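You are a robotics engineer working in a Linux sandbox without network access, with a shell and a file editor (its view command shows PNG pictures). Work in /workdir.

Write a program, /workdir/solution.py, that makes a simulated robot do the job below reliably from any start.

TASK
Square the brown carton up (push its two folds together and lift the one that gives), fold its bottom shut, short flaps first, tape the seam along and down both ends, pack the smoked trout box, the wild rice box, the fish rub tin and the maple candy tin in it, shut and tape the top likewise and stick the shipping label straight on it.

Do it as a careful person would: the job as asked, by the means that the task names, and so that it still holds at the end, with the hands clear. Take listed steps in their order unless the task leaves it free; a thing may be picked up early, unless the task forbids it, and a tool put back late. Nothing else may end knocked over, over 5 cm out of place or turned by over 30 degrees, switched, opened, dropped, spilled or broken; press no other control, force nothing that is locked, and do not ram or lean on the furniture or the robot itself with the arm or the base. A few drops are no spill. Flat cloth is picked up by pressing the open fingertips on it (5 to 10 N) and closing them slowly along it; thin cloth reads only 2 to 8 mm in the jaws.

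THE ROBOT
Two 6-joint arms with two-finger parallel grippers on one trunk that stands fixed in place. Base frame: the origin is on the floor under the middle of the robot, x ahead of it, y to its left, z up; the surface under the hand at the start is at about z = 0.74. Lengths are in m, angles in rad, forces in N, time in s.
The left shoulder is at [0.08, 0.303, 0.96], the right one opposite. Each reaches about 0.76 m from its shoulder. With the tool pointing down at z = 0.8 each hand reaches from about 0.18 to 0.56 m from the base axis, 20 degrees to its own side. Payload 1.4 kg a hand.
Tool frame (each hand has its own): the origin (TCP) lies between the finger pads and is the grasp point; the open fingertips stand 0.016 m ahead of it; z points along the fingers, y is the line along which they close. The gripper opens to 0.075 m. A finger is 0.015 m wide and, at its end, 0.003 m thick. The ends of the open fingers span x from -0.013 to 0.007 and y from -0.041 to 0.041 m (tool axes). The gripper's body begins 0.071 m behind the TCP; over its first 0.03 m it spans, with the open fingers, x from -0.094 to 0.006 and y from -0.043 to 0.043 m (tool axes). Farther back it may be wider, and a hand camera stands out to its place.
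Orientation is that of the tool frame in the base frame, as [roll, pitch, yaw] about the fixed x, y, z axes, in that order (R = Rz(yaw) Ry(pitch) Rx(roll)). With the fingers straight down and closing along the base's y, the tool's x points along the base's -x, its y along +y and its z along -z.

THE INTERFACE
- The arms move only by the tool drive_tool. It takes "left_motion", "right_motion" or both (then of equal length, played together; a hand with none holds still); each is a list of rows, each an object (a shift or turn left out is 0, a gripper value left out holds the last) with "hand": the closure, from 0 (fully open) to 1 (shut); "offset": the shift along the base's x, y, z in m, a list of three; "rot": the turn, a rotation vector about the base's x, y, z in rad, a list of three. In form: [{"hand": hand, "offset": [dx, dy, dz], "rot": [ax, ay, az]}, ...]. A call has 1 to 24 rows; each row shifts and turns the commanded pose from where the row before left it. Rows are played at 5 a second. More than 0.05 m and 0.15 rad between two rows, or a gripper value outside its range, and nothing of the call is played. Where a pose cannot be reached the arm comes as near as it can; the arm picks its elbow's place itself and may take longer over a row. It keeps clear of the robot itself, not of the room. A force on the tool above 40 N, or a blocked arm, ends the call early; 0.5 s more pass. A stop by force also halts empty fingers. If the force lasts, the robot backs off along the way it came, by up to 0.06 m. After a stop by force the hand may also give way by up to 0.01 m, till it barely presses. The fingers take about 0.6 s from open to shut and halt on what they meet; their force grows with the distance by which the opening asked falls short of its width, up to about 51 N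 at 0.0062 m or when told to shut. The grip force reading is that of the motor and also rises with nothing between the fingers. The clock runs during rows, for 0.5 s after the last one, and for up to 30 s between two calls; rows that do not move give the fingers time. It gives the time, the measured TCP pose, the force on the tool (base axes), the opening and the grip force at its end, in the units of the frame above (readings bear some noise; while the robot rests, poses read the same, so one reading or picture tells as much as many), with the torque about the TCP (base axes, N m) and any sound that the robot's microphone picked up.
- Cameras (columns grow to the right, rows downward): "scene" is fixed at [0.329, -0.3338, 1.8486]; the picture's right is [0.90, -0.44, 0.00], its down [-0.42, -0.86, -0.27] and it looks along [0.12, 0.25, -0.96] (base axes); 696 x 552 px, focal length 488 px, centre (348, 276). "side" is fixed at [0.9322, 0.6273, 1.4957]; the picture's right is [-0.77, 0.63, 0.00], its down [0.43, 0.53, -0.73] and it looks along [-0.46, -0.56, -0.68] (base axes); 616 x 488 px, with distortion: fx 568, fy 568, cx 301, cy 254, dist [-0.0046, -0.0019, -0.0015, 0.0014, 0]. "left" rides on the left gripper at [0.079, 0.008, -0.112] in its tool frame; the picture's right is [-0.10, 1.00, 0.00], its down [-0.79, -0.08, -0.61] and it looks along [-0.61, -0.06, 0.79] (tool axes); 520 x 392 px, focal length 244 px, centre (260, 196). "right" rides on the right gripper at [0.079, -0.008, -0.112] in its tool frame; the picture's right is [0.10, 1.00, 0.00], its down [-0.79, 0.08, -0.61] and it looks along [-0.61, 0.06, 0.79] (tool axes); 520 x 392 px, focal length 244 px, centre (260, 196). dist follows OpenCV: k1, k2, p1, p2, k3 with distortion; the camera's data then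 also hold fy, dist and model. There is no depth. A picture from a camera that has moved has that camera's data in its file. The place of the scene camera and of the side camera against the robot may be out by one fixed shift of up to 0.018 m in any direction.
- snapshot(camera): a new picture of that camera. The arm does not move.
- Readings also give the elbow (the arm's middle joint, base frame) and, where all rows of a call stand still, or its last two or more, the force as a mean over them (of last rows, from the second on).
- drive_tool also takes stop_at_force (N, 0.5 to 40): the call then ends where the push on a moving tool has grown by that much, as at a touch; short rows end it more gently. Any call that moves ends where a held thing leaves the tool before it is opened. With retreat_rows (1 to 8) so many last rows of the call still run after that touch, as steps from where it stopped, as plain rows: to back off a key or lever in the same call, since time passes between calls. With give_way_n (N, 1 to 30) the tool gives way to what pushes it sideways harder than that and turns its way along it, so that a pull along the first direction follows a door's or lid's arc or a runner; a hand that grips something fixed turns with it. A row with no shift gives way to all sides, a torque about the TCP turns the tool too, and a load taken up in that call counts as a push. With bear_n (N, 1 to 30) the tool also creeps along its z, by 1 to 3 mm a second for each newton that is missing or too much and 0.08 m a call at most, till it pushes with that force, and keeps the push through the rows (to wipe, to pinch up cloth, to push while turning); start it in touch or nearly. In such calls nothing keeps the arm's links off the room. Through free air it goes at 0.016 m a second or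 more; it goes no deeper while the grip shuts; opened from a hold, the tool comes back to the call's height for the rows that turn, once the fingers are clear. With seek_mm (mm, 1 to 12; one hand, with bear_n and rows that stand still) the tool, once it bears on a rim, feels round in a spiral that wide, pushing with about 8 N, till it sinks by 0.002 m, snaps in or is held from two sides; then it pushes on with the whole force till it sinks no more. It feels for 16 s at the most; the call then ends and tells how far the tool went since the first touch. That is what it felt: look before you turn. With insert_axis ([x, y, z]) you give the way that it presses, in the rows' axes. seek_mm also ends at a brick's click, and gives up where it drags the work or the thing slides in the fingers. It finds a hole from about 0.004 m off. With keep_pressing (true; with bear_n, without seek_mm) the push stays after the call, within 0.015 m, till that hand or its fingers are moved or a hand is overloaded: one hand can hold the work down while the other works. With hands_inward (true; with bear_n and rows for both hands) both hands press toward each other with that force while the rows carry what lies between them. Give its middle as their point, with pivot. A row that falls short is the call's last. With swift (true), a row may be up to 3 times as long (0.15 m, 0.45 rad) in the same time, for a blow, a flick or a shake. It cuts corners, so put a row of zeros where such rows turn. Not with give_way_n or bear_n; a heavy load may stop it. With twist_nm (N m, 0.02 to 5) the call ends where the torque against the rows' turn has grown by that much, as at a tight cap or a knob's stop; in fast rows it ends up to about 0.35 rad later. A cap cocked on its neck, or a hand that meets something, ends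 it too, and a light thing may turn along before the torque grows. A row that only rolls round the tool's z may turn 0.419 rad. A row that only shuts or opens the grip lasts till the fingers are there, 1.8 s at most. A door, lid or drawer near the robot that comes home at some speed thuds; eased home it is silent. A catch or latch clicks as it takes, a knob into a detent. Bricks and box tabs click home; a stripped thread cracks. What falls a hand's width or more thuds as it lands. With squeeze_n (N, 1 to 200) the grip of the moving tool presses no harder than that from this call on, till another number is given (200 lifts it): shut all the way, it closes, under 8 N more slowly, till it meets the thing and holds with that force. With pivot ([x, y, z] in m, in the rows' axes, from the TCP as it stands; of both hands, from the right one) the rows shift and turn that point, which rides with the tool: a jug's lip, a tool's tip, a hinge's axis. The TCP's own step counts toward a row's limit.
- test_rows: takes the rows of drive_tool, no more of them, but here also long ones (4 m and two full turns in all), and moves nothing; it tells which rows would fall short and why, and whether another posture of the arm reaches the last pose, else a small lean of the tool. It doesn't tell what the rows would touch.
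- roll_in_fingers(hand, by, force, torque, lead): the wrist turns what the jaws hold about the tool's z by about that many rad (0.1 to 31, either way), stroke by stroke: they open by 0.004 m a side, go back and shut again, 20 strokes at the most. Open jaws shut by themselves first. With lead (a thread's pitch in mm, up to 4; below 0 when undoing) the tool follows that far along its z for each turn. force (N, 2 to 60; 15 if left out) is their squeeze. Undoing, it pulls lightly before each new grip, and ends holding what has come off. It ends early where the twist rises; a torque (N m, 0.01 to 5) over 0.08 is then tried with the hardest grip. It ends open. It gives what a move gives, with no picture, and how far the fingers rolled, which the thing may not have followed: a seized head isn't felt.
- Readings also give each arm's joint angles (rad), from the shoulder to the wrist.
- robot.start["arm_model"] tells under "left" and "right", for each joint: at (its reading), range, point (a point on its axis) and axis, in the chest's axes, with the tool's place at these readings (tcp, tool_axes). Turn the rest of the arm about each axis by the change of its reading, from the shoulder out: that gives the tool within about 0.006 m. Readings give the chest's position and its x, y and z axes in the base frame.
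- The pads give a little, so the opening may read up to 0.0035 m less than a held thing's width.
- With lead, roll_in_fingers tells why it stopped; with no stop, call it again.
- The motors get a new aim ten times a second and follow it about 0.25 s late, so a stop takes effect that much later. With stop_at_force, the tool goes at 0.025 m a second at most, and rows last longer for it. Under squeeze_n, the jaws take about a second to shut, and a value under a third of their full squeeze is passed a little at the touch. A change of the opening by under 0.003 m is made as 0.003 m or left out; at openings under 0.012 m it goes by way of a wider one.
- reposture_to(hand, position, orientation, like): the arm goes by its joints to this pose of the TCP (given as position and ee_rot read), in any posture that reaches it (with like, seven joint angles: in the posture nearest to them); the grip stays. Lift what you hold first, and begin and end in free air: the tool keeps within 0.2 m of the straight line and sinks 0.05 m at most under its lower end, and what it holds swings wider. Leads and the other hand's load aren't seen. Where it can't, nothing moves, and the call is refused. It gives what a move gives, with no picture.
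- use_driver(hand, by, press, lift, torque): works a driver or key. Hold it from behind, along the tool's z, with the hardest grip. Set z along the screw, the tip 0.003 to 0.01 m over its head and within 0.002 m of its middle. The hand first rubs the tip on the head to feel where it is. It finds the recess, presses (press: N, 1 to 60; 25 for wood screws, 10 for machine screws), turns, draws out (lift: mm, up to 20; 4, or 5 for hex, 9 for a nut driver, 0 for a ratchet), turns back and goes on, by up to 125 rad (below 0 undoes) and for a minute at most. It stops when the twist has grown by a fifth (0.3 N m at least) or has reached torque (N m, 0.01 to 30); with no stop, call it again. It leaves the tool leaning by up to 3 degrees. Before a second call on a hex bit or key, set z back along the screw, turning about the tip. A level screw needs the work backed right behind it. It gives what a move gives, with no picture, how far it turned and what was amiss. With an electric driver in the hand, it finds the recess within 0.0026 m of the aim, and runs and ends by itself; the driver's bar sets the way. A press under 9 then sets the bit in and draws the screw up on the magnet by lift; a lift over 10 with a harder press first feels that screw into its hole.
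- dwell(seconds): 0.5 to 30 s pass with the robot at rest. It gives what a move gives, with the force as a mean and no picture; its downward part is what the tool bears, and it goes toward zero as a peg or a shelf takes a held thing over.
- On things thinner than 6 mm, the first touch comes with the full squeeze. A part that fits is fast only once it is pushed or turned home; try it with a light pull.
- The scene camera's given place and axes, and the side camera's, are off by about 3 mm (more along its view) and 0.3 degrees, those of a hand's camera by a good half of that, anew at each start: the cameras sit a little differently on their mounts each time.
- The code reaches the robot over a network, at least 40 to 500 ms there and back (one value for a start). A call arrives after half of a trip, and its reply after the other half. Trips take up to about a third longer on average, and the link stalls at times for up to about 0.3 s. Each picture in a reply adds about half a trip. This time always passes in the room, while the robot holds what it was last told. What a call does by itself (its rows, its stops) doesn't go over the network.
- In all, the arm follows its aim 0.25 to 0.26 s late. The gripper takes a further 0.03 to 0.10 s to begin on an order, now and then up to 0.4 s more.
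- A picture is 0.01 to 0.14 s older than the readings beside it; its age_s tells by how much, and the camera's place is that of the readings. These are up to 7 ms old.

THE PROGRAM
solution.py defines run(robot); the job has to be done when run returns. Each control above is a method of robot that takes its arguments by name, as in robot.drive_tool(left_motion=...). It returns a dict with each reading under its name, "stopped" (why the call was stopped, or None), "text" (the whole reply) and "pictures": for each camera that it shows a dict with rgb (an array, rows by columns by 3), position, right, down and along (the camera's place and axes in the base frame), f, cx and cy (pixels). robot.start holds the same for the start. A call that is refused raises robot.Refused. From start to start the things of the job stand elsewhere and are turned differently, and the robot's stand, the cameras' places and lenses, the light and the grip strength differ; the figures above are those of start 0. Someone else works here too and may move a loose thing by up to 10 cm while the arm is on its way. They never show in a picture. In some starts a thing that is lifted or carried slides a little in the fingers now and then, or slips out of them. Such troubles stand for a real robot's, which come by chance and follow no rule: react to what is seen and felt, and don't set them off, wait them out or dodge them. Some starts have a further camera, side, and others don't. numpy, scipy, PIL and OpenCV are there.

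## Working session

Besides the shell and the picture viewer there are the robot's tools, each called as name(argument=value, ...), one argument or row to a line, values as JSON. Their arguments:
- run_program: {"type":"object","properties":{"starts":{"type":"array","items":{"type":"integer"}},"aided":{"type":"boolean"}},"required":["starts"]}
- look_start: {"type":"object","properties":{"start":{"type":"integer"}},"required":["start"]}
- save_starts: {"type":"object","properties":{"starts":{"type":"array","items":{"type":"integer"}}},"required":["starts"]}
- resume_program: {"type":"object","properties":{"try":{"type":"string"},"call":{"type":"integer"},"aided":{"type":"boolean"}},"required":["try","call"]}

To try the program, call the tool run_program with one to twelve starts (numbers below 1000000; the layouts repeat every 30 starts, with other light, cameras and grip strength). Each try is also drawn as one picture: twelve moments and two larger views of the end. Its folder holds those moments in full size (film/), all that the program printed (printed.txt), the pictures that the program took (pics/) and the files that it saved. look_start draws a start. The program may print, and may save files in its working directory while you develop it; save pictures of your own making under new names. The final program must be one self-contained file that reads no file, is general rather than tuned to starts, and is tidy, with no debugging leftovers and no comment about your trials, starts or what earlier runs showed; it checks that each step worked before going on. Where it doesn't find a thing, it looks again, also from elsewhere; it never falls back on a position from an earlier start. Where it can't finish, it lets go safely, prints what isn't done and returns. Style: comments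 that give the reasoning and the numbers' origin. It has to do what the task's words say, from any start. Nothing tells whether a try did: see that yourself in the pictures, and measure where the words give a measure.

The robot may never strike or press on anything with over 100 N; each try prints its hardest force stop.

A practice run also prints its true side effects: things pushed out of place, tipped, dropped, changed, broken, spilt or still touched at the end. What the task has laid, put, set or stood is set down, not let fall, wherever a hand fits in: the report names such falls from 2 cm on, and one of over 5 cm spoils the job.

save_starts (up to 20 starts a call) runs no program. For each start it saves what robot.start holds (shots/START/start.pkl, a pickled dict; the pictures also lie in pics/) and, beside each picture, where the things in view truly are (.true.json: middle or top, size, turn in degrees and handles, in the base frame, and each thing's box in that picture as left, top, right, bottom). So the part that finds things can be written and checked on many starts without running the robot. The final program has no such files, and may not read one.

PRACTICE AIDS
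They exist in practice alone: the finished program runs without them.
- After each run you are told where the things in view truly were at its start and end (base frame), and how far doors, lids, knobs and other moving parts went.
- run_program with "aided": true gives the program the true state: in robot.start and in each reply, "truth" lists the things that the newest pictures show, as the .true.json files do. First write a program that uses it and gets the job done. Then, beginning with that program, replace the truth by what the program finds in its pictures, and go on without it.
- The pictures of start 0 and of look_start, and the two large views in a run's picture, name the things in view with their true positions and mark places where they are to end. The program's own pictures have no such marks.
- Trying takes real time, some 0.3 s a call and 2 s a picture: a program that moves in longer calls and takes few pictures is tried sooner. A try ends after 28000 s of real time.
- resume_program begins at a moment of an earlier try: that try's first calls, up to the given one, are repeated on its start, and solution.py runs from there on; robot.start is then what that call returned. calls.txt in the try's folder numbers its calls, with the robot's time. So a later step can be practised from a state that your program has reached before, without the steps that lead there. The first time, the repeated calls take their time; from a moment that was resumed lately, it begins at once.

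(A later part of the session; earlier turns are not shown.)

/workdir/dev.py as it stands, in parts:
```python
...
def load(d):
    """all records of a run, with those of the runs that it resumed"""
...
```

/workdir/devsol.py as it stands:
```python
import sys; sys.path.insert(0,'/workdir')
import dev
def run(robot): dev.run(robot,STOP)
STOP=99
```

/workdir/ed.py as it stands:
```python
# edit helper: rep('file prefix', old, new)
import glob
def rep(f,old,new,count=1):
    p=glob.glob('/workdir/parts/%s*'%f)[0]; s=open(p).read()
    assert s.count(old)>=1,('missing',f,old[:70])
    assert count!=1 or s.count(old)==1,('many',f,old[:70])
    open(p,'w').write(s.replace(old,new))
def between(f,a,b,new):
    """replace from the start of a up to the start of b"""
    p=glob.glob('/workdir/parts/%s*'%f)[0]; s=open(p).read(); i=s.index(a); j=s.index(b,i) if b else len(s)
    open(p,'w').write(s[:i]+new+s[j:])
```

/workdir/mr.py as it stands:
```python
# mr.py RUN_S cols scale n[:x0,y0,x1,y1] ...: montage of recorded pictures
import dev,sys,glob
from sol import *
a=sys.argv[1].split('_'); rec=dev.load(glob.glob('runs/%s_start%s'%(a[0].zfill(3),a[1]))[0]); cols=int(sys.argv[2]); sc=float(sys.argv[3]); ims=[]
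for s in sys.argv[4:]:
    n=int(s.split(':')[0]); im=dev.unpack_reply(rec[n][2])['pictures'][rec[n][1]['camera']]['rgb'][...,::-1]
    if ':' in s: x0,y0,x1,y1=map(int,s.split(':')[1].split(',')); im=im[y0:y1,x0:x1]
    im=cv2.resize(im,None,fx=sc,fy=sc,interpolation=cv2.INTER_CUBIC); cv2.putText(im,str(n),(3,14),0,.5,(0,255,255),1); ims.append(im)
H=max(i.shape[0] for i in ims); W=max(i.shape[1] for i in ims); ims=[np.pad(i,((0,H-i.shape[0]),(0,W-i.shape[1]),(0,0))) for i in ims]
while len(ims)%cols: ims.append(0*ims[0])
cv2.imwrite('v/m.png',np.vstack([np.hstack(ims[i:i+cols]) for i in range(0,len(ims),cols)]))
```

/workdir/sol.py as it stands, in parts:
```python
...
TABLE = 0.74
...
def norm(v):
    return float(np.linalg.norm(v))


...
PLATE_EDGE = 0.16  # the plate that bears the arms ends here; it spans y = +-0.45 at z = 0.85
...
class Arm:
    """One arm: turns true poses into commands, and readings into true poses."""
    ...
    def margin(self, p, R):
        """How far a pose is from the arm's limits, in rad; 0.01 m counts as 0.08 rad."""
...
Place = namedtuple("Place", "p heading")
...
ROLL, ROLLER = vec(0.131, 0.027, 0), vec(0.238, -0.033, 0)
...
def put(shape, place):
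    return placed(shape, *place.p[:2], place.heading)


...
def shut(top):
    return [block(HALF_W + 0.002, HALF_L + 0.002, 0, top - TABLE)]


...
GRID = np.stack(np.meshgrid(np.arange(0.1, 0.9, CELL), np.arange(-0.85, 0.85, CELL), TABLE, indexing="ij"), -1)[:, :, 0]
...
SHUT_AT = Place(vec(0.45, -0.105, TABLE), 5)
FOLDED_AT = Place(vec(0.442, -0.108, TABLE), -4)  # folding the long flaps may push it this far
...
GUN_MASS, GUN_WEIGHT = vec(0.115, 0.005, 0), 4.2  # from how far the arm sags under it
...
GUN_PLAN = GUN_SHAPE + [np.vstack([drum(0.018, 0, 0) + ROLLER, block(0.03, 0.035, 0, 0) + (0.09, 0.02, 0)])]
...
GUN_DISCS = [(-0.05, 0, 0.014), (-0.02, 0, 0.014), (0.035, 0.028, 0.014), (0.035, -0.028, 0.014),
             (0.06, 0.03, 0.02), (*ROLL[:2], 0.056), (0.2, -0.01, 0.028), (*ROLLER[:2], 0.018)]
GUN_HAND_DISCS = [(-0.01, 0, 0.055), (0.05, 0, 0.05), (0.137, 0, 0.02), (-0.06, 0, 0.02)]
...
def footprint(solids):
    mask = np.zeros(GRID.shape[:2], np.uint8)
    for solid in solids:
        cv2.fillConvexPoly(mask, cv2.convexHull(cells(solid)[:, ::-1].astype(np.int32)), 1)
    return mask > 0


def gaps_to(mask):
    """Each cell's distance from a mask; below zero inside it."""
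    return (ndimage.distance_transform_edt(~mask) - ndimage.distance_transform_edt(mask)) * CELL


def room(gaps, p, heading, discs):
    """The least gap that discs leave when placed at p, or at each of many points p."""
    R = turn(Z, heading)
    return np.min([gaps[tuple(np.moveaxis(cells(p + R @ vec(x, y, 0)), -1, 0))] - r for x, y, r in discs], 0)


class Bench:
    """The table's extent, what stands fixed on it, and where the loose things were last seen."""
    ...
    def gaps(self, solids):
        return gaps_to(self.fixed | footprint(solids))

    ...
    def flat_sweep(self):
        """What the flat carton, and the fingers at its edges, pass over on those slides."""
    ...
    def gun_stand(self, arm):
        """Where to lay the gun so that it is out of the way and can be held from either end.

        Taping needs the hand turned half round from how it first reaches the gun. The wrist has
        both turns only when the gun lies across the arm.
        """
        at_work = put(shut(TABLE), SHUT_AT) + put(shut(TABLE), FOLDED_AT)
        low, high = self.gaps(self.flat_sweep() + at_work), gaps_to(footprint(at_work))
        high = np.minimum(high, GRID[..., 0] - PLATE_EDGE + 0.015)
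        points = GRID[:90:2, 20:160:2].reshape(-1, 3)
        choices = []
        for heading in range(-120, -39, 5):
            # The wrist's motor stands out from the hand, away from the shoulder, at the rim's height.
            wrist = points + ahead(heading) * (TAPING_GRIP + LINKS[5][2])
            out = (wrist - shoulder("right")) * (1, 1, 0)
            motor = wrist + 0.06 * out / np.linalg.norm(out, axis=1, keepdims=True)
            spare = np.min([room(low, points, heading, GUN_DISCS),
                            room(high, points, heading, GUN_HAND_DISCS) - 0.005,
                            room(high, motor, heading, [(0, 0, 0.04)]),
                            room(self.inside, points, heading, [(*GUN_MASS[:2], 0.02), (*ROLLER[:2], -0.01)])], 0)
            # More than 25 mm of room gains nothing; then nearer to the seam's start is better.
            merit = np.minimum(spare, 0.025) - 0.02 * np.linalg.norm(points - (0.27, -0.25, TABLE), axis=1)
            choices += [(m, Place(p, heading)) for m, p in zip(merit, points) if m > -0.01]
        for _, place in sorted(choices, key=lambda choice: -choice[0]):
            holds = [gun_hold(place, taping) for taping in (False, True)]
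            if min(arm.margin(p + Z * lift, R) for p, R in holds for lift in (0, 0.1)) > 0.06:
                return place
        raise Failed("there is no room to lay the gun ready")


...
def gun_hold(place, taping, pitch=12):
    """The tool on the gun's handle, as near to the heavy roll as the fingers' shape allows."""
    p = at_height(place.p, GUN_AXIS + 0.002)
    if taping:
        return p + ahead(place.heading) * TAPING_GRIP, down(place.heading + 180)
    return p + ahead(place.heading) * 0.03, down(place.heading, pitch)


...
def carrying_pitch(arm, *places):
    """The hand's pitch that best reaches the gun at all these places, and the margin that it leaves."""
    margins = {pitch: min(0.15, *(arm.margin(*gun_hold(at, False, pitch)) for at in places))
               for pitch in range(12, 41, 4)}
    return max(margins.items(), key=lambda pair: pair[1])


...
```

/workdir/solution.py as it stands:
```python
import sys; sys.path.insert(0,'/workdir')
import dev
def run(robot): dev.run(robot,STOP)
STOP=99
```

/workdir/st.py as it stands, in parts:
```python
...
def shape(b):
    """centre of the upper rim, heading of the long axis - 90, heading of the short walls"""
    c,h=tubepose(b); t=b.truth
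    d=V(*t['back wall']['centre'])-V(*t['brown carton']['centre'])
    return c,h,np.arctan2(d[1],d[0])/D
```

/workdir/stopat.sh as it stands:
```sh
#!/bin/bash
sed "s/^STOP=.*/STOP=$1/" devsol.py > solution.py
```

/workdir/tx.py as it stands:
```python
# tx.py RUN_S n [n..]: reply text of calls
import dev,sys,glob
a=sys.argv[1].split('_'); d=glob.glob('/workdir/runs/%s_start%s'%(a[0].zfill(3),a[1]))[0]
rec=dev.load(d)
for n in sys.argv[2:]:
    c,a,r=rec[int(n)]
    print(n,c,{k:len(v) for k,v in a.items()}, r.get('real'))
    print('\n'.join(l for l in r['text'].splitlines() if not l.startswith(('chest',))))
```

```bash
cd /workdir; cat parts/80*
```

```text
# ---------------------------------------------------------------- taping

ROLLER_RADIUS = 0.012
END_WALL = HALF_L + CARD + ROLLER_RADIUS  # the roller's axis, when it is on an end wall
CORE, CORE_RADIUS = vec(0.0725, -0.026, -0.028), 0.034  # the roll's core, in the tool's frame
LEFT_WAITS = Way(vec(0.44, 0.42, 1.1), down(-10, 45), 1, ZERO)  # over the goods, clear of the gun


def gun_at(box, along, up, slope, forward_push=0.0, up_push=0.0):
    """The roller's axis over the seam; the handle leads it, rising from the level by slope."""
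    to_roller = -turn(box.across, slope) @ box.along
    gun = frame(-box.across, to_roller)
    return Way(box.at(0, along, up) + gun @ (vec(TAPING_GRIP, 0, 0.002) - ROLLER), gun @ down(180), None,
               box.along * forward_push + Z * up_push)


def gun_seat(rig):
    """How the gun has slid and tilted in the fingers: its shift in the tool's frame, and the tilt.

    The hand's camera sees the roll's core from close by, as a black ring between the blue hub and
    the brown tape. Tilting makes an ellipse of it. None if there is no such ring.
    """
    view, (p, R) = rig.look("right"), rig.right.pose()
    hub, radii = np.maximum(view.project(p + R @ (CORE - X * 0.005)), 5), np.arange(0, 260, 0.5)
    spokes = hub + np.array([np.outer(radii, ahead(angle)[:2]) for angle in range(4, 177, 3)])
    logs = sample(log_colours(view), spokes)
    to_tape = radii[np.argmax(logs[..., 0] - logs[..., 2] > 0.3, 1), None] - radii
    darkest = np.argmin(np.where((to_tape > -2.5) & (to_tape < 15), logs.max(-1), np.inf), 1)
    bearings = view.bearings(spokes[np.arange(len(spokes)), darkest]) @ view.R.T

    def misses(x):
        axes = R @ spin(Y * x[3])
        eye, rays = (view.p - p) @ axes - CORE - x[:3], bearings @ axes
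        return np.linalg.norm(eye[:2] - eye[2] * rays[:, :2] / rays[:, 2:], axis=1) - CORE_RADIUS

    fit = optimize.least_squares(misses, np.zeros(4), x_scale=(1, 1, 1, 10), loss="cauchy", f_scale=0.0003)
    if np.mean(np.abs(fit.fun) < 0.0005) < 0.7 or norm(fit.x[:3]) > 0.03:
        return None
    return fit.x[:3] * (1, 0, 1), math.degrees(fit.x[3])  # the jaws centre it along y


def beside_carton(bench):
    return gun_at(Box(bench.carton, 0.9), -0.33, 0, 60)


def fetch_gun(rig, bench):
    """Bring the gun upright beside the carton and return its seat. A gun that sits askew is taken anew."""
    def straight_seat():
        seat = has_gun(rig) and gun_seat(rig)
        return seat if seat and abs(seat[1]) < 10 else None

    stops = rig.stops
    for _ in range(4):
        if rig.stops > stops:  # a stop takes the press off the left hand, too
            raise Stopped("the seam has to be held anew")
        take_gun(rig, bench)
        if not straight_seat():  # it is not carried any higher like that
            set_down(rig, "right", *rig.right.origin, 0.055)
            continue
        rig.right.contact = down(180).T @ (ROLLER - X * TAPING_GRIP)
        rig.move(right=beside_carton(bench), step=0.02, swivel=0.08)
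        if seat := straight_seat():
            return seat
        lay_gun_down(rig, bench)
    raise Failed("the tape gun does not sit straight in the fingers")


def feel_slide(rig, bench):
    """How far the gun has slid out of the fingers: the hand is that much too high when the roller meets the table."""
    p, R = gun_at(Box(bench.carton, TABLE), -END_WALL - 0.05, ROLLER_RADIUS, 90)[:2]
    rig.move(right=Way(p + Z * 0.16, R))
    for up in np.arange(0.1, -0.03, -0.02):
        rig.move(right=Way(p + Z * up, R), step=0.01)
        if rig.right.lag()[2] > 0.015:
            break
    slide = max(rig.right.pose()[0][2] - p[2], 0)
    rig.move(right=[Way(p + Z * 0.16, R), beside_carton(bench)])
    return slide


def lay_gun_down(rig, bench):
    """From beside the carton. However the gun sits in the fingers, it is to lie on its stand."""
    if has_gun(rig):
        p, R = gun_hold(bench.stand, True)
        set_down(rig, "right", p - R[:, 0] * (0 if gun_seat(rig) else feel_slide(rig, bench)), R, 0.055, over=0.16)
    else:
        let_go(rig, "right", 0.055)


def fingertip(box, across, along, up, press=0.0):
    """The left hand's shut fingers on the top, leaning away from the right hand."""
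    R = down(-10, 28, -22)
    return Way(tip_at(box.at(across, along, up), R), R, 1, -Z * press)


def fingertip_way_in(box):
    return [LEFT_WAITS, Way(box.at(0, 0.22, 0.21), down(-10, 45, -10)), Way(box.at(0, 0.06, 0.15), down(-10, 42, -18))]


def lay_tape(rig, bench, box, aside):
    """Up the right end, along the seam and down the left end.

    Tape sticks under some 6 N, and only with the roller within 15 mm of the seam. Pressed, the soft
    wrist brings the roller nearer to the robot than it is aimed, so it is aimed aside.
    """
    def roll(*pose, left=None, hold=0):
        way, (shift, tilt) = gun_at(box, *pose), seat
        p = way.p - way.R @ shift + box.across * aside
        rig.move(left, way._replace(p=p, R=way.R @ turn(Y, -tilt)), 0.012, 0.07, hold)
        if not has_gun(rig) or rig.right.lag()[2] > 0.035:  # it stands on something
            raise Stopped("the tape gun slipped")

    away = [(0, 0.14)]  # along and up: the flaps follow the left hand until tape holds them
    try:
        seat = fetch_gun(rig, bench)
        rig.move(right=[gun_at(Box(bench.carton, 0.9), -0.18, -0.04, 93), gun_at(box, -END_WALL - 0.03, -0.055, 93)],
                 step=0.025, swivel=0.09)
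        roll(-END_WALL - 0.022, -0.062, 93)
        rig.settle("right")
        roll(-END_WALL, -0.062, 93)
        # Rolled upwards, the soft wrist would turn and lose the push, so the roller dabs the wall.
        # The left hand's press on the seam keeps the carton from sliding.
        for up in (-0.062, -0.049, -0.036, -0.023, -0.011):
            roll(-END_WALL, up, 93, 1)
            roll(-END_WALL, up, 93, 10, -3.5, left=Way(push=-18 * Z - 4 * box.along), hold=1)
            roll(-END_WALL, up, 93, 1, left=Way(push=-18 * Z))
        # Pressed, the roller would not climb the edge; lifted over it, it draws the tape tight there.
        roll(-END_WALL, 0, 86, 1, 1)
        roll(-0.118, 0.02, 80)
        roll(-0.095, 0.018, 75)
        for along in (-0.095, -0.07, -0.04):
            roll(along, ROLLER_RADIUS, 75, 0.5, -9)
        away = [(0.02, 0.015), (0.14, 0.05)]
    finally:
        p = rig.left.p
        rig.move(left=[Way(push=ZERO), *(Way(p + box.along * along + Z * up) for along, up in away), LEFT_WAITS])
    # The handle sinks as it goes: upright, the blade would cut.
    roll(0.028, ROLLER_RADIUS, 58, 0.5, -8)
    # The tape snaps where the roller skips more than 0.06 m of the way, so it presses close to the edge.
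    roll(0.097, ROLLER_RADIUS, 35, 0.5, -6.5)
    roll(0.114, 0.016, 25, 0.5)
    # Any lower, and the arm would be at full stretch, with its elbow down on the trunk.
    roll(END_WALL + 0.012, 0.011, 12)
    seat = gun_seat(rig) or seat
    roll(END_WALL + 0.012, -0.025, 12)
    steady = (box, -0.012, 0.04)  # where the left arm keeps farthest from the right one and the gun
    rig.move(left=fingertip_way_in(box) + [fingertip(*steady, 0.03)], step=0.035)
    try:
        rig.settle("left")
        rig.move(left=[fingertip(*steady, 0), fingertip(*steady, 0, 12)], step=0.012)
        roll(END_WALL, -0.025, 12)
        roll(END_WALL, -0.025, 12, -6.5)
        roll(END_WALL, -0.064, 12, -6.5, -1)
        roll(END_WALL + 0.003, -0.064, 12)
    finally:
        rig.move(left=[fingertip(*steady, 0)] + fingertip_way_in(box)[::-1], step=0.035)
    # Drawn straight off the wall, the tape runs over the blade and parts within 0.1 m.
    for along, slope in ((0.008, 30), (0.023, 55), (0.063, 55), (0.113, 55)):
        roll(END_WALL + along, -0.062, slope)


def use_gun(rig, bench, box, aside):
    """Lay one strip, and lay the gun down again however far the strip got."""
    arm, level_box = rig.right, Box(bench.carton, 0.9)
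    try:
        lay_tape(rig, bench, box, aside)
    except Stopped as trouble:
        print(f"The strip is cut short, because {trouble}.")
        rig.move(right=Way(at_height(arm.p, max(arm.p[2], 0.95)), push=ZERO))
    if not has_gun(rig):
        arm.load = (ZERO, 0.0)
    along = (arm.p + arm.R @ arm.contact - box.origin) @ box.along
    over_the_top = ((0.2, 0, 60), (0.1, 0.045, 70), (0, 0.05, 75), (-0.22, 0.04, 75))
    way_back = [gun_at(level_box, *pose) for pose in over_the_top if pose[0] < along + 0.1]
    rig.move(right=way_back + [beside_carton(bench)], step=0.03, swivel=0.1)
    lay_gun_down(rig, bench)


def tape_contrast(view, box, points):
    """How much the colour at points of the seam differs from the bare card's to either side.

    The tape is 0.048 wide. It is fuller in colour than card, or it glares. A step in brightness
    alone may be a shadow, and counts 0.4 times.
    """
    colours = sample(log_colours(view), view.project([[p + box.across * a for p in points]
                                                      for a in (-0.05, -0.009, 0.009, 0.05)]))
    steps = colours[1:3, None] - colours[None, ::3]
    return np.linalg.norm(steps - 0.6 * steps.mean(-1, keepdims=True), axis=-1).min((0, 1))


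def is_taped(rig, box):
    """Look at the top from above and at each end with a hand. The bounds are half of tape's contrast."""
    top = tape_contrast(rig.look(), box, [box.at(0, along) for along in np.linspace(-0.098, 0.098, 13)])
    if np.count_nonzero(top > 0.04) < 11:
        return False
    ways, walls = {}, {}
    for hand, side in SIDE.items():
        arm, p, R = rig.arms[hand], box.at(0, side * 0.17), down(box.heading - 90 * side, 5)
        ways[hand] = arm.swing(arm.raised(at_height(p, 0.99), R, 0)) + [Way(p, R, 0), Way(), Way()]
        walls[hand] = [box.at(0, side * (HALF_L + CARD), -depth) for depth in (0.01, 0.02, 0.03, 0.04)]
    rig.travel(**ways)
    ends = [tape_contrast(rig.look(hand), box, walls[hand]) for hand in SIDE]
    rig.travel(**{hand: arm.rise(0.99) for hand, arm in rig.arms.items()})
    return np.min(ends) > 0.15


def tape_seam(rig, bench, rim):
    """A strip that has not stuck all along gets another over it, aimed a little differently."""
    for aside in (0.007, 0.013, 0.002) * 2:
        if rig.left.p[1] > LEFT_WAITS.p[1]:  # it is parked
            rig.travel(left=rig.left.swing(LEFT_WAITS))
        use_gun(rig, bench, hold_seam(rig, bench, rim), aside)
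        rig.park(*SIDE)
        bench.carton = see_shut(rig, bench.carton, rim + CARD)
        if is_taped(rig, Box(bench.carton, rim + CARD)):
            return
        rig.park("left")
    raise Failed("the tape does not stick")


def shut_bottom(rig, bench):
    fold_shut(rig, bench, RIM_UPSIDE_DOWN)


def tape_bottom(rig, bench):
    tape_seam(rig, bench, RIM_UPSIDE_DOWN)


def shut_top(rig, bench):
    fold_shut(rig, bench, RIM_UPRIGHT)


def tape_top(rig, bench):
    tape_seam(rig, bench, RIM_UPRIGHT)
```

```bash
cd /workdir; ./py tx.py 119_154 223 224 225 226 227 | grep "drive_tool\|time\|right_pos\|right_ee\|right_grip\|stopped\|heard\|right_con\|right_grasp" | cut -c1-160; ./py mr.py 119_154 3 0.9 219 222 233 && echo ok; ./py t27.py 2>&1 | tail -40; head -30 t27.py
```

```text
223 drive_tool {'right_motion': 5} 223
time: 439.7
right_position: [0.2869, -0.3189, 0.7702]
right_ee_rot: [-3.129, -0.026, -1.056]
right_contact_force: [-2.4, 1.1, 1.8]
right_grip_width: 0.0545
right_grasp_force: 0.1
224 drive_tool {'right_motion': 1} 224
time: 440.7
right_position: [0.288, -0.3197, 0.7716]
right_ee_rot: [-3.122, -0.028, -1.056]
right_contact_force: [3.5, 0.6, -1.5]
right_grip_width: 0.0545
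right_grasp_force: 0.0
225 drive_tool {'right_motion': 1} 225
time: 441.8
right_position: [0.2876, -0.3197, 0.772]
right_ee_rot: [-3.117, -0.028, -1.054]
right_contact_force: [0.7, 1.3, -0.5]
right_grip_width: 0.0218
right_grasp_force: 52.0
226 drive_tool {'right_motion': 8} 226
time: 444.7
right_position: [0.2991, -0.3252, 0.9301]
right_ee_rot: [-2.859, -0.232, -1.108]
right_contact_force: [0.2, 0.5, 0.0]
right_grip_width: 0.0
right_grasp_force: 36.6
heard: thud
stopped in row 8 (right hand): the held thing left the tool; the commanded pose is now the measured one
227 drive_tool {'left_motion': 3, 'right_motion': 3} 227
time: 445.9
right_position: [0.2938, -0.323, 0.9257]
right_ee_rot: [-2.878, -0.211, -1.096]
right_contact_force: [0.1, -0.2, 1.4]
right_grip_width: 0.0
right_grasp_force: 36.5
heard: thud
ok
101_start16 235 take_gun:1194 right row 7 ( z0.902  blue tape t0 z0.769
101_start19 71 set_down:1217 left row 9 ( z0.813 
101_start5 94 take_good:1264 left row 6 ( z0.865 
101_start5 262 take_gun:1194 right row 8 ( z0.906  blue tape t0 z0.769
106_start35 389 take_good:1287 left row 6 ( z0.880 
106_start37 81 take_good:1287 left row 6 ( z0.871 
106_start41 66 take_good:1287 left row 6 ( z0.868 
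106_start49 340 put_inside:2053 left row 4 ( z0.987  smoked tr t90 z0.800
110_start72 519 lay_tape:1967 right row 1 ( z1.100 
110_start74 539 fetch_gun:1907 right row 22  z1.118 
111_start61 439 take_good:1346 left row 5 ( z0.864 
111_start65 95 set_down:1293 left row 5 ( z0.833 
111_start65 387 take_good:1346 left row 5 ( z0.863 
111_start65 525 take_gun:1269 right row 7 ( z0.899 
111_start66 67 take_good:1346 left row 6 ( z0.883 
111_start68 438 take_good:1346 left row 5 ( z0.872 
111_start76 410 take_good:1346 left row 5 ( z0.869 
113_start91 69 take_good:1345 left row 5 ( z0.846 
113_start98 53 take_gun:1268 right row 7 ( z0.920  blue tape t0 z0.769
113_start98 96 take_good:1345 left row 6 ( z0.869 
115_start101 102 take_good:1358 left row 6 ( z0.879 
115_start101 424 take_good:1358 left row 5 ( z0.857 
115_start101 577 take_gun:1277 right row 9 ( z0.927  blue tape t0 z0.769
115_start120 70 take_good:1358 left row 5 ( z0.847 
115_start120 381 take_good:1358 left row 5 ( z0.846 
115_start92 381 take_good:1358 left row 4 ( z0.855 
117_start128 63 take_good:1393 left row 5 ( z0.852 
117_start128 504 take_gun:1312 right row 8 ( z0.924  blue tape t0 z0.769
117_start130 628 take_label:2293 right row 6 ( z0.889  blue tape t0 z0.769
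117_start139 75 take_good:1393 left row 6 ( z0.880 
117_start142 413 take_good:1393 left row 5 ( z0.871 
117_start149 418 take_gun:1312 right row 9 ( z0.862  blue tape t0 z0.769
117_start149 803 set_down:1337 right row 14  z0.853  blue tape t117 z0.794
118_start130 642 take_label:2315 right row 10  z0.932  blue tape t0 z0.769
119_start151 365 put_inside:2241 left row 9 ( z0.980 
119_start154 226 take_gun:1333 right row 8 ( z0.930 
119_start157 530 take_gun:1333 right row 4 ( z0.852 
119_start159 385 take_good:1414 left row 5 ( z0.874 
119_start163 68 take_good:1414 left row 4 ( z0.832 
150
import sys,glob,re,dev,numpy as np,pickle
from sol import *
tot=0
for d in sorted(glob.glob('runs/*_start*')):
    if int(d[5:8])<88 or not glob.glob(d+'/rec.pkl'): continue
    R={};par=False
    with open(d+'/rec.pkl','rb') as f:
        while True:
            try: x=pickle.load(f)
            except Exception: break
            if x[0]!='parent': x[3].pop('pictures',None); R[x[0]]=x[1:]
            else: par=True
    tot+=not par
    L=open(d+'/log.txt').read().splitlines()
    for n,(c,a,r) in R.items():
        if c=='drive_tool' and r['stopped'] and 'held thing' in r['stopped']:
            w=next((l for l in L if l.split()[0].isdigit() and int(l.split()[0])>=n and ':' in l.split()[2]),'? ? ?').split()[2]
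            if 'flap' in w: continue
            h='left' if '(left' in r['stopped'] else 'right'
            def T(k):
                for m in range(k,k+12):
                    if m in R and 'truth' in R[m][2]: return {t['name']:t for t in R[m][2]['truth']}
                return {}
            t=T(n+1); o=''
            for nm,x in t.items():
                if (h=='left' and ('tin' in nm or 'box' in nm)) or (h=='right' and 'gun' in nm):
                    if x['tilt']>3 or h=='right': o+=' %s t%d z%.3f'%(nm[:9],x['tilt'],x['centre'][2])
            print(d[5:],n,w,h,r['stopped'][11:18],'z%.3f'%r[h+'_position'][2],o)
print(tot)
```

View /workdir/v/m.png

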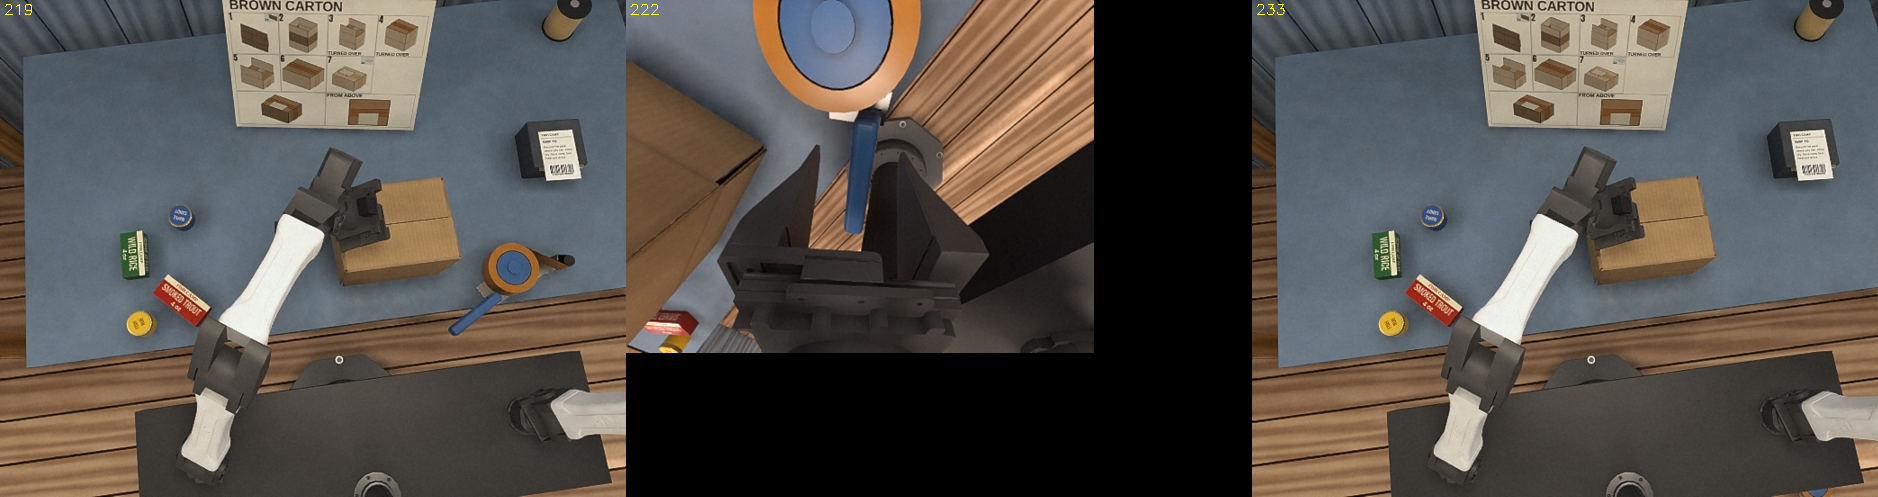

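```bash
cd /workdir; for x in "101_16 235" "101_5 262" "111_65 525" "113_98 53" "115_101 577" "117_128 504" "117_149 418" "119_157 530" "110_72 519" "110_74 539"; do set -- $x; echo "-- $x"; ./lg $1 $(($2-3)) $(($2+12)) | grep -o "^[0-9]* .*\(G\|T\) [0-9-]*,[0-9,-]* y[0-9-]* t[0-9]*" | sed -E 's/^([0-9]+) .*(G|T) /\1 /' | uniq -f1 | head -4 | tr '\n' '|'; echo; done; cat t29.py; ls v/bench_* | wc -l
```

```text
-- 101_16 235
234 527,-335,769 y-70 t0|236 509,-319,769 y-74 t0|
-- 101_5 262
261 518,-340,769 y-86 t0|263 469,-327,769 y-78 t0|
-- 111_65 525
524 523,-343,769 y-85 t0|528 495,-320,769 y-86 t0|
-- 113_98 53
52 330,-333,769 y-6 t0|54 301,-409,769 y17 t0|
-- 115_101 577
576 272,-327,769 y-75 t0|578 213,-364,769 y-44 t0|
-- 117_128 504
503 467,-364,769 y-80 t0|505 375,-343,769 y-65 t0|
-- 117_149 418
417 321,-323,769 y-69 t0|419 334,-319,769 y-67 t0|
-- 119_157 530
529 256,-270,769 y-85 t0|539 249,-267,769 y-86 t0|542 242,-268,769 y-86 t1|
-- 110_72 519
516 463,-321,1091 y122 t89|522 473,-433,908 y91 t90|
-- 110_74 539
537 327,-323,769 y-74 t0|538 328,-326,892 y-80 t35|
import sys,glob,pickle,sol,time
from sol import *
new=Arm.margin
Arm.barred=[]
def old(self,p,R):
    q, spare = inverse(self.hand, p - self.shift, R)
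    q = q - self.offsets
    p, R = forward(self.hand, q)
    for part, radius, over in ((CAMERA, 0.017, 1.04), (vec(-0.044, 0, -0.085), 0.057, 0.91)):
        x, y, z = p + R @ part
        spare = min(spare, max(x - PLATE_EDGE - radius, abs(y) - 0.453 - radius, z - over))
    return min((q - LOWEST).min(), (HIGHEST - q).min(), 8 * spare)
for f in sorted(glob.glob('v/bench_*'))[int(sys.argv[1])::2]:
    arms,bench=pickle.load(open(f,'rb')); o=[]
    for m in (old,new):
        Arm.margin=m; t=time.time()
        try: s=bench.gun_stand(arms['right']); x='%d,%d h%d'%(s.p[0]*1e3+.5,s.p[1]*1e3-.5,s.heading)
        except Failed as e: x='NONE'
        x+=' '+''.join('P' if best_hold(arms['left'],bench,g,p,True) else 'h' if best_hold(arms['left'],bench,g,p,False) else '!' for g,p in bench.goods.items())
        o.append(x)
    print(f[8:-4],'L%d'%(int(f[12:-4])%30),o[0],'' if o[0]==o[1] else '-> '+o[1],'%.1fs'%(time.time()-t))
30
```

```bash
cd /workdir; cat > t38.py <<'E'
import sys,glob,pickle,sol,time,inspect,textwrap
from sol import *
Arm.barred=[]
src=textwrap.dedent(inspect.getsource(Bench.gun_stand))
old=Bench.gun_stand
src=src.replace("merit = np.minimum(spare, 0.025) - 0.02 * np.linalg.norm(points - (0.27, -0.25, TABLE), axis=1)",
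 "merit = np.minimum(spare, 0.025) - 0.02 * np.linalg.norm(points - (0.27, -0.25, TABLE), axis=1)+0.15*np.minimum(room(self.inside, points, heading, [(*GUN_MASS[:2], 0.15)]),0)")
src=src.replace("if m > -0.01]","if m > -0.03]")
ns=dict(vars(sol)); exec(src,ns); new=ns['gun_stand']
for f in sorted(glob.glob('v/bench_*'))[int(sys.argv[1])::2]:
    arms,bench=pickle.load(open(f,'rb')); o=[]
    at_work = put(shut(TABLE), SHUT_AT) + put(shut(TABLE), FOLDED_AT)
    low=bench.gaps(bench.flat_sweep() + at_work); high=np.minimum(gaps_to(footprint(at_work)), GRID[..., 0] - PLATE_EDGE + 0.015)
    for m in (old,new):
        t=time.time()
        try:
            s=m(bench,arms['right']); x='%d,%d h%d in%d low%d hi%d'%(s.p[0]*1e3+.5,s.p[1]*1e3-.5,s.heading,1e3*room(bench.inside,*s,[(*GUN_MASS[:2],0)]),1e3*room(low,*s,GUN_DISCS),1e3*room(high,*s,GUN_HAND_DISCS))
        except Failed as e: x='NONE'
        o.append(x)
    print('L%2d'%(int(f[12:-4])%30),o[0],'' if o[0]==o[1] else '-> '+o[1],'%.1fs'%(time.time()-t),'feeder %d,%d'%tuple(bench.label.p[:2]*1e3))
E
(./py t38.py 0 > v/a.txt & ./py t38.py 1 > v/b.txt; wait); sort v/a.txt v/b.txt
```

```text
L 0 490,-330 h-70 in305 low32 hi30  0.2s feeder 383,-498
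L 1 260,-280 h-65 in45 low21 hi54 -> 540,-330 h-75 in279 low12 hi26 0.9s feeder 432,-543
L 2 260,-270 h-85 in50 low43 hi45 -> 370,-390 h-90 in150 low26 hi85 0.3s feeder 548,-558
L 3 260,-270 h-85 in50 low47 hi45 -> 330,-310 h-70 in150 low40 hi33 0.1s feeder 547,-366
L 4 260,-270 h-60 in45 low63 hi50 -> 430,-330 h-95 in150 low24 hi30 0.1s feeder 581,-517
L 5 520,-340 h-85 in290 low27 hi35  0.2s feeder 360,-428
L 6 500,-330 h-70 in251 low29 hi30  0.1s feeder 375,-471
L 7 260,-270 h-85 in50 low33 hi45 -> 540,-400 h-85 in267 low27 hi96 0.2s feeder 379,-534
L 8 460,-370 h-80 in310 low28 hi68  0.2s feeder 320,-567
L 9 250,-250 h-65 in30 low9 hi45 -> 540,-310 h-75 in300 low9 hi6 0.6s feeder 438,-430
L10 540,-340 h-75 in300 low34 hi35  0.2s feeder 396,-433
L11 270,-330 h-75 in25 low11 hi65 -> 540,-410 h-80 in285 low8 hi105 1.2s feeder 425,-571
L12 260,-270 h-85 in50 low31 hi45 -> 250,-270 h-65 in80 low27 hi45 0.3s feeder 439,-480
L13 460,-330 h-75 in297 low30 hi30  0.1s feeder 322,-445
L14 330,-330 h-75 in45 low29 hi45 -> 460,-410 h-85 in155 low29 hi106 0.3s feeder 646,-559
L15 260,-270 h-85 in50 low47 hi45 -> 330,-310 h-70 in150 low47 hi33 0.1s feeder 568,-449
L16 250,-410 h-95 in70 low27 hi50 -> 530,-330 h-70 in201 low30 hi30 0.2s feeder 384,-433
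L17 270,-280 h-65 in45 low35 hi46 -> 300,-290 h-70 in65 low27 hi30 0.2s feeder 486,-530
L18 260,-270 h-85 in50 low38 hi45 -> 270,-280 h-70 in90 low24 hi46 1.2s feeder 368,-614
L19 260,-270 h-95 in80 low26 hi45 -> 320,-400 h-90 in150 low26 hi108 0.1s feeder 456,-413
L20 480,-380 h-75 in290 low25 hi75  0.3s feeder 350,-528
L21 250,-180 h-65 in30 low14 hi30 -> 540,-310 h-75 in270 low4 hi6 0.3s feeder 435,-430
L22 230,-340 h-90 in60 low30 hi30 -> 540,-430 h-85 in155 low25 hi126 0.2s feeder 381,-380
L23 490,-330 h-70 in205 low30 hi30  0.2s feeder 356,-457
L24 490,-340 h-75 in292 low27 hi35  0.3s feeder 360,-498
L25 240,-280 h-75 in55 low26 hi35 -> 240,-260 h-65 in75 low26 hi35 0.5s feeder 412,-528
L26 300,-330 h-80 in50 low26 hi61 -> 380,-420 h-95 in95 low26 hi115 0.4s feeder 482,-382
L27 270,-280 h-65 in50 low61 hi46 -> 400,-480 h-100 in110 low26 hi175 0.2s feeder 510,-453
L28 290,-310 h-75 in50 low29 hi52 -> 410,-420 h-90 in140 low24 hi115 0.2s feeder 573,-582
L29 320,-310 h-70 in45 low29 hi36 -> 430,-430 h-85 in125 low28 hi126 0.2s feeder 534,-382
```

```bash
cd /workdir; cp sol.py old/sol119b.py; cat > e9.py <<'E'
from ed import *
between('50','''            spare = np.min([room(low, points, heading, GUN_DISCS),''','''        for _, place in sorted(choices, key=lambda choice: -choice[0]):
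            holds = [gun_hold''','''            for_gun = np.minimum(room(low, points, heading, GUN_DISCS),
                                 room(self.inside, points, heading, [(*GUN_MASS[:2], 0.02), (*ROLLER[:2], -0.01)]))
            for_hand = np.minimum(room(high, points, heading, GUN_HAND_DISCS) - 0.005,
                                  room(high, motor, heading, [(0, 0, 0.04)]))
            # More than 25 mm of room gains nothing. A gun that is dropped may bounce by half its
            # length, so it is to lie that far from the edge; then nearer to the seam's start is better.
            merit = (0.5 * np.minimum(for_gun, 0.025) + np.minimum(for_hand, 0.025)
                     + 0.15 * np.minimum(room(self.inside, points, heading, [(*GUN_MASS[:2], 0)]), 0.15)
                     - 0.02 * np.linalg.norm(points - (0.27, -0.25, TABLE), axis=1))
            fits = np.minimum(for_gun, for_hand) > -0.005
            choices += [(m, Place(p, heading)) for m, p in zip(merit[fits], points[fits])]
''')
E
./py e9.py; ./mk; cat > t38.py <<'E'
import sys,glob,pickle,sol,time,inspect,textwrap
from sol import *
Arm.barred=[]
for f in sorted(glob.glob('v/bench_*'))[int(sys.argv[1])::2]:
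    arms,bench=pickle.load(open(f,'rb')); o=[]
    at_work = put(shut(TABLE), SHUT_AT) + put(shut(TABLE), FOLDED_AT)
    low=bench.gaps(bench.flat_sweep() + at_work); high=np.minimum(gaps_to(footprint(at_work)), GRID[..., 0] - PLATE_EDGE + 0.015)
    t=time.time(); A=arms['right']
    try:
        s=bench.gun_stand(A); x='%d,%d h%d in%d low%d hi%d'%(s.p[0]*1e3+.5,s.p[1]*1e3-.5,s.heading,1e3*room(bench.inside,*s,[(*GUN_MASS[:2],0)]),1e3*room(low,*s,GUN_DISCS),1e3*room(high,*s,GUN_HAND_DISCS))
        x+=' m %.2f %.2f'%tuple(A.margin(*gun_hold(s,k)) for k in(0,1))+' pitch %d %.2f'%carrying_pitch(A,s,bench.gun)
    except Failed as e: x='NONE'
    print('L%2d'%(int(f[12:-4])%30),x,'%.1fs'%(time.time()-t),'feeder %d,%d'%tuple(bench.label.p[:2]*1e3))
E
(./py t38.py 0 > v/a.txt & ./py t38.py 1 > v/b.txt; wait); sort v/a.txt v/b.txt; ./lg 117_149 802 812 | cut -c1-100; ./lg 110_74 536 560 | cut -c1-130 | tail -12;  ./lg 110_72 516 540 | cut -c1-130 | tail -8
```

```text
L 0 490,-330 h-70 in305 low32 hi30 m 0.68 0.09 pitch 12 0.15 0.2s feeder 383,-498
L 1 540,-340 h-75 in272 low8 hi35 m 0.41 0.07 pitch 12 0.15 0.7s feeder 432,-543
L 2 370,-390 h-90 in150 low26 hi85 m 0.92 0.14 pitch 12 0.15 0.3s feeder 548,-558
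L 3 330,-310 h-70 in150 low40 hi33 m 0.72 0.08 pitch 12 0.15 0.1s feeder 547,-366
L 4 430,-330 h-95 in150 low24 hi30 m 0.58 0.48 pitch 12 0.15 0.2s feeder 581,-517
L 5 520,-340 h-85 in290 low27 hi35 m 0.54 0.25 pitch 12 0.15 0.2s feeder 360,-428
L 6 500,-330 h-70 in251 low29 hi30 m 0.57 0.09 pitch 12 0.15 0.2s feeder 375,-471
L 7 540,-400 h-85 in267 low27 hi96 m 0.32 0.15 pitch 12 0.15 0.3s feeder 379,-534
L 8 460,-370 h-80 in310 low28 hi68 m 0.84 0.10 pitch 12 0.15 0.2s feeder 320,-567
L 9 320,-390 h-90 in47 low6 hi98 m 0.73 0.07 pitch 12 0.15 0.9s feeder 438,-430
L10 540,-340 h-75 in300 low34 hi35 m 0.42 0.11 pitch 12 0.15 0.2s feeder 396,-433
L11 540,-410 h-80 in285 low8 hi105 m 0.28 0.10 pitch 12 0.15 0.6s feeder 425,-571
L12 250,-270 h-65 in80 low27 hi45 m 0.28 0.12 pitch 12 0.15 0.4s feeder 439,-480
L13 460,-330 h-75 in297 low30 hi30 m 0.95 0.10 pitch 12 0.15 0.2s feeder 322,-445
L14 460,-410 h-85 in155 low29 hi106 m 0.86 0.10 pitch 12 0.15 0.3s feeder 646,-559
L15 330,-310 h-70 in150 low47 hi33 m 0.69 0.11 pitch 12 0.15 0.2s feeder 568,-449
L16 530,-330 h-70 in201 low30 hi30 m 0.45 0.13 pitch 12 0.15 0.1s feeder 384,-433
L17 300,-290 h-70 in65 low27 hi30 m 0.60 0.13 pitch 12 0.15 0.2s feeder 486,-530
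L18 270,-280 h-70 in90 low24 hi46 m 0.46 0.12 pitch 12 0.15 1.2s feeder 368,-614
L19 320,-390 h-90 in150 low24 hi98 m 0.75 0.14 pitch 12 0.14 0.1s feeder 456,-413
L20 480,-380 h-75 in290 low25 hi75 m 0.64 0.08 pitch 12 0.15 0.3s feeder 350,-528
L21 540,-330 h-75 in250 low-2 hi26 m 0.36 0.09 pitch 12 0.15 0.3s feeder 435,-430
L22 540,-430 h-85 in155 low25 hi126 m 0.27 0.08 pitch 12 0.15 0.2s feeder 381,-380
L23 490,-330 h-70 in205 low30 hi30 m 0.86 0.07 pitch 12 0.15 0.2s feeder 356,-457
L24 490,-340 h-75 in292 low27 hi35 m 0.70 0.11 pitch 12 0.15 0.3s feeder 360,-498
L25 540,-340 h-75 in305 low15 hi35 m 0.32 0.09 pitch 12 0.15 0.5s feeder 412,-528
L26 380,-420 h-95 in95 low26 hi115 m 0.92 0.14 pitch 12 0.15 0.5s feeder 482,-382
L27 400,-480 h-100 in110 low26 hi175 m 0.96 0.09 pitch 12 0.15 0.3s feeder 510,-453
L28 410,-420 h-90 in140 low24 hi115 m 0.96 0.10 pitch 12 0.15 0.2s feeder 573,-582
L29 430,-430 h-85 in125 low28 hi126 m 0.93 0.07 pitch 12 0.15 0.2s feeder 534,-382
802 take_gun:1312 R[-3,1,-1 r1 w21.8] T[- 94 90 90] G 325,-327,908 y-69 t0 
804 set_down:1337 R[3,2,2 r1] T[- 94 90 90] G 415,-151,777 y16 t117 heard: thud
807 set_down:1345 R[-10,-1,-5 r2] 
808 set_down:1345 R[-11,-1,-7 r2 w54.8] 
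809 set_down:1346 R[-18,-1,-17 r5 w54.8] 
810 move_gun:1358 R[-16,-1,-16 r5 w54.8] G - 
811 = spot_gun None T -
812 find:993 R[0,1,2 r1 w74.9] T[- 94 90 90] 
546 = spot_gun None right T -
547 find:986 R[0,0,1 r1 w75.2] 
548 = spot_gun None right T -
549 find:986 R[1,-4,2 r1 w75.2] 
550 = spot_gun None right T -
551 find:986 R[-1,-3,-1 r1 w75.2] 
552 = spot_gun None right T -
553 find:986 R[-1,-5,0 r0 w75.2] 
554 = spot_gun None right T -
555 find:988 R[-2,-3,1 r0 w75.2] 
557 lay_tape:1983 L[0,2,-10 r2] G - 
== 557 FAILED the tape gun is nowhere to be seen @tape_top:2076 tape_seam:2054 use_gun:2012 lay_tape:1962 fetch_gun:1905 take_gun:
529 = contrast 61 60 59 57 53 54 51 52 52 52 49 48 48
531 is_taped:2043 L[18,-10,-6 r5 w75.0] R[0,0,-3 r1 w74.7] c 457,-129,871 h-1.5 t90 w92 B[90 95 90 90] T[0 2 - -] 
532 = contrast 7 2 2 4
533 = contrast 57 53 50 51
534 is_taped:2047 L[1,2,-5 r1 w75.0] R[-1,0,-6 r1 w74.7] 
534 = is_taped False 
535 tape_seam:2059 L[-3,2,-6 r2] B[90 95 90 90] T[- 2 -2 -] G 473,-433,908 y91 t90 
== 535 FAILED the tape does not stick @tape_bottom:2068 tape_seam:2060
```

```bash
cd /workdir; cat > t39.py <<'E'
import sys,glob,pickle,sol
from sol import *
Arm.barred=[]; ims=[]
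for f in sorted(glob.glob('v/bench_*')):
    L=int(f[12:-4])%30
    if L not in(1,9,11,21,25,17): continue
    arms,bench=pickle.load(open(f,'rb')); s=bench.gun_stand(arms['right'])
    im=np.zeros(GRID.shape[:2]+(3,),np.uint8); im[bench.inside>0]=(90,60,40)
    im[footprint(bench.flat_sweep())]=(60,100,130); im[footprint(put(shut(TABLE), SHUT_AT) + put(shut(TABLE), FOLDED_AT))]=(60,160,220); im[bench.fixed]=(200,200,200)
    im[footprint(put(GUN_PLAN,s))]+=np.array((0,0,100),np.uint8)
    im=cv2.resize(im[:130,:220][::-1,::-1],None,fx=2.5,fy=2.5,interpolation=0); cv2.putText(im,'L%d'%L,(3,14),0,.5,(0,255,255),1); ims.append(im)
cv2.imwrite('v/m.png',np.vstack([np.hstack(ims[:3]),np.hstack(ims[3:])]))
E
./py t39.py && echo ok
```

```text
ok
```

View /workdir/v/m.png

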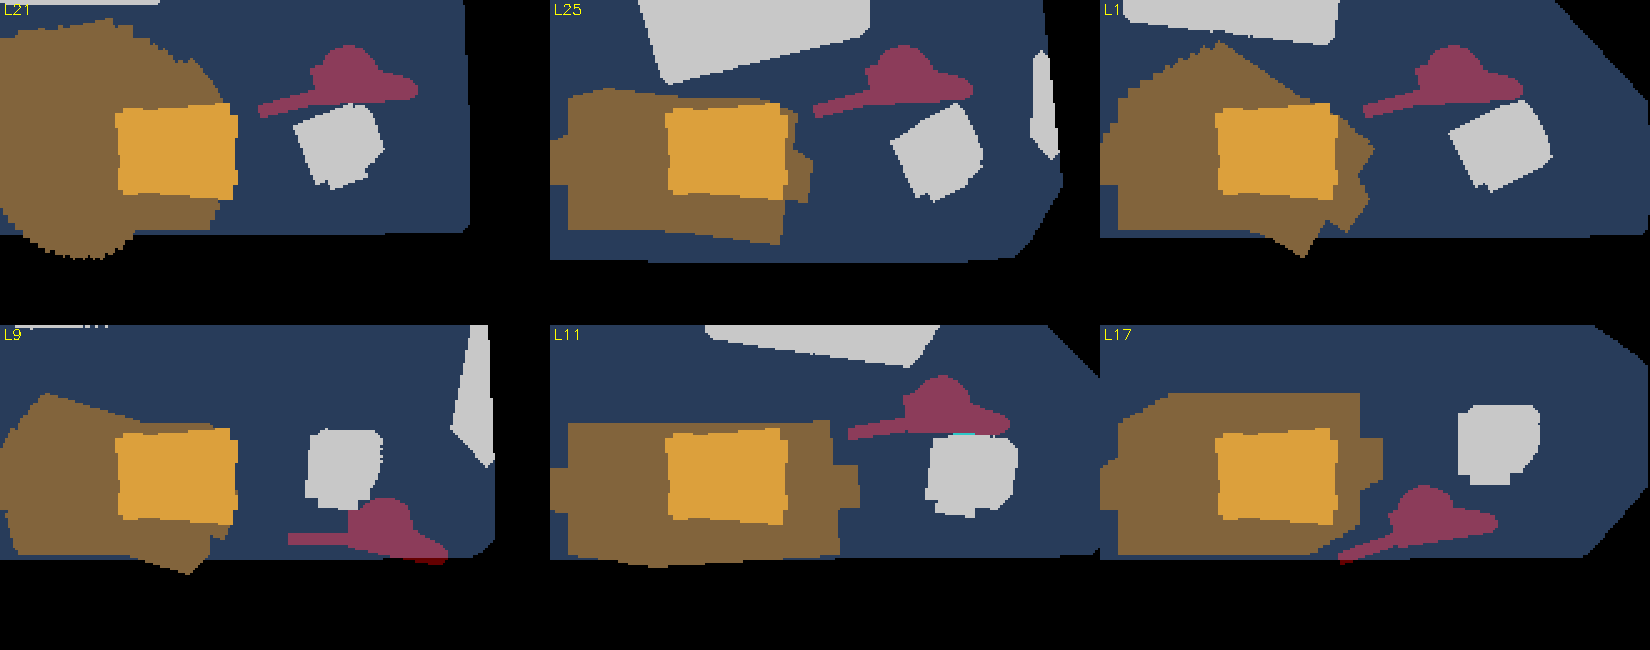

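```bash
cd /workdir; cat > e9.py <<'E'
from ed import *
rep('50','GRID[:90:2, 20:160:2]','GRID[:98:2, 20:160:2]')
rep('50','merit = (0.5 * np.minimum(for_gun, 0.025)','merit = (np.minimum(for_gun, 0.025)')
E
./py e9.py; ./mk; (./py t38.py 0 > v/a.txt & ./py t38.py 1 > v/b.txt; wait); sort v/a.txt v/b.txt | cut -c1-70
```

```text
L 0 490,-330 h-70 in305 low32 hi30 m 0.68 0.09 pitch 12 0.15 0.1s feed
L 1 560,-330 h-75 in265 low31 hi34 m 0.26 0.10 pitch 12 0.15 0.2s feed
L 2 370,-390 h-90 in150 low26 hi85 m 0.92 0.14 pitch 12 0.15 0.3s feed
L 3 330,-310 h-70 in150 low40 hi33 m 0.72 0.08 pitch 12 0.15 0.1s feed
L 4 430,-330 h-95 in150 low24 hi30 m 0.58 0.48 pitch 12 0.15 0.1s feed
L 5 520,-340 h-85 in290 low27 hi35 m 0.54 0.25 pitch 12 0.15 0.2s feed
L 6 500,-330 h-70 in251 low29 hi30 m 0.57 0.09 pitch 12 0.15 0.1s feed
L 7 560,-350 h-85 in264 low26 hi56 m 0.24 0.25 pitch 12 0.15 0.2s feed
L 8 460,-370 h-80 in310 low28 hi68 m 0.84 0.10 pitch 12 0.15 0.2s feed
L 9 560,-320 h-85 in300 low8 hi32 m 0.29 0.29 pitch 12 0.15 0.6s feede
L10 540,-340 h-75 in300 low34 hi35 m 0.42 0.11 pitch 12 0.15 0.2s feed
L11 550,-400 h-80 in289 low16 hi97 m 0.23 0.13 pitch 12 0.15 0.6s feed
L12 560,-330 h-75 in258 low33 hi34 m 0.34 0.14 pitch 12 0.15 0.1s feed
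L13 460,-330 h-75 in297 low30 hi30 m 0.95 0.10 pitch 12 0.15 0.1s feed
L14 460,-410 h-85 in155 low29 hi106 m 0.86 0.10 pitch 12 0.15 0.2s fee
L15 330,-310 h-70 in150 low47 hi33 m 0.69 0.11 pitch 12 0.15 0.1s feed
L16 530,-330 h-70 in201 low30 hi30 m 0.45 0.13 pitch 12 0.15 0.1s feed
L17 300,-290 h-70 in65 low27 hi30 m 0.60 0.13 pitch 12 0.15 0.2s feede
L18 270,-280 h-70 in90 low24 hi46 m 0.46 0.12 pitch 12 0.15 1.5s feede
L19 320,-400 h-90 in150 low26 hi108 m 0.77 0.11 pitch 12 0.14 0.1s fee
L20 480,-380 h-75 in290 low25 hi75 m 0.64 0.08 pitch 12 0.15 0.3s feed
L21 560,-330 h-80 in250 low14 hi37 m 0.22 0.18 pitch 12 0.15 0.4s feed
L22 550,-320 h-95 in237 low25 hi32 m 0.39 0.39 pitch 12 0.15 0.1s feed
L23 490,-330 h-70 in205 low30 hi30 m 0.86 0.07 pitch 12 0.15 0.1s feed
L24 490,-340 h-75 in292 low27 hi35 m 0.70 0.11 pitch 12 0.15 0.2s feed
L25 550,-340 h-75 in304 low24 hi38 m 0.25 0.09 pitch 12 0.15 0.3s feed
L26 380,-420 h-95 in95 low26 hi115 m 0.92 0.14 pitch 12 0.15 0.4s feed
L27 400,-480 h-100 in110 low26 hi175 m 0.96 0.09 pitch 12 0.15 0.2s fe
L28 410,-420 h-90 in140 low24 hi115 m 0.96 0.10 pitch 12 0.15 0.2s fee
L29 430,-430 h-85 in125 low28 hi126 m 0.93 0.07 pitch 12 0.15 0.2s fee
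```

```bash
cd /workdir
./mk all; cp sol.py old/sol120.py; rm -f resume/*.pkl; ./stopat.sh 99
```

```text
long lines 0 max 120
```

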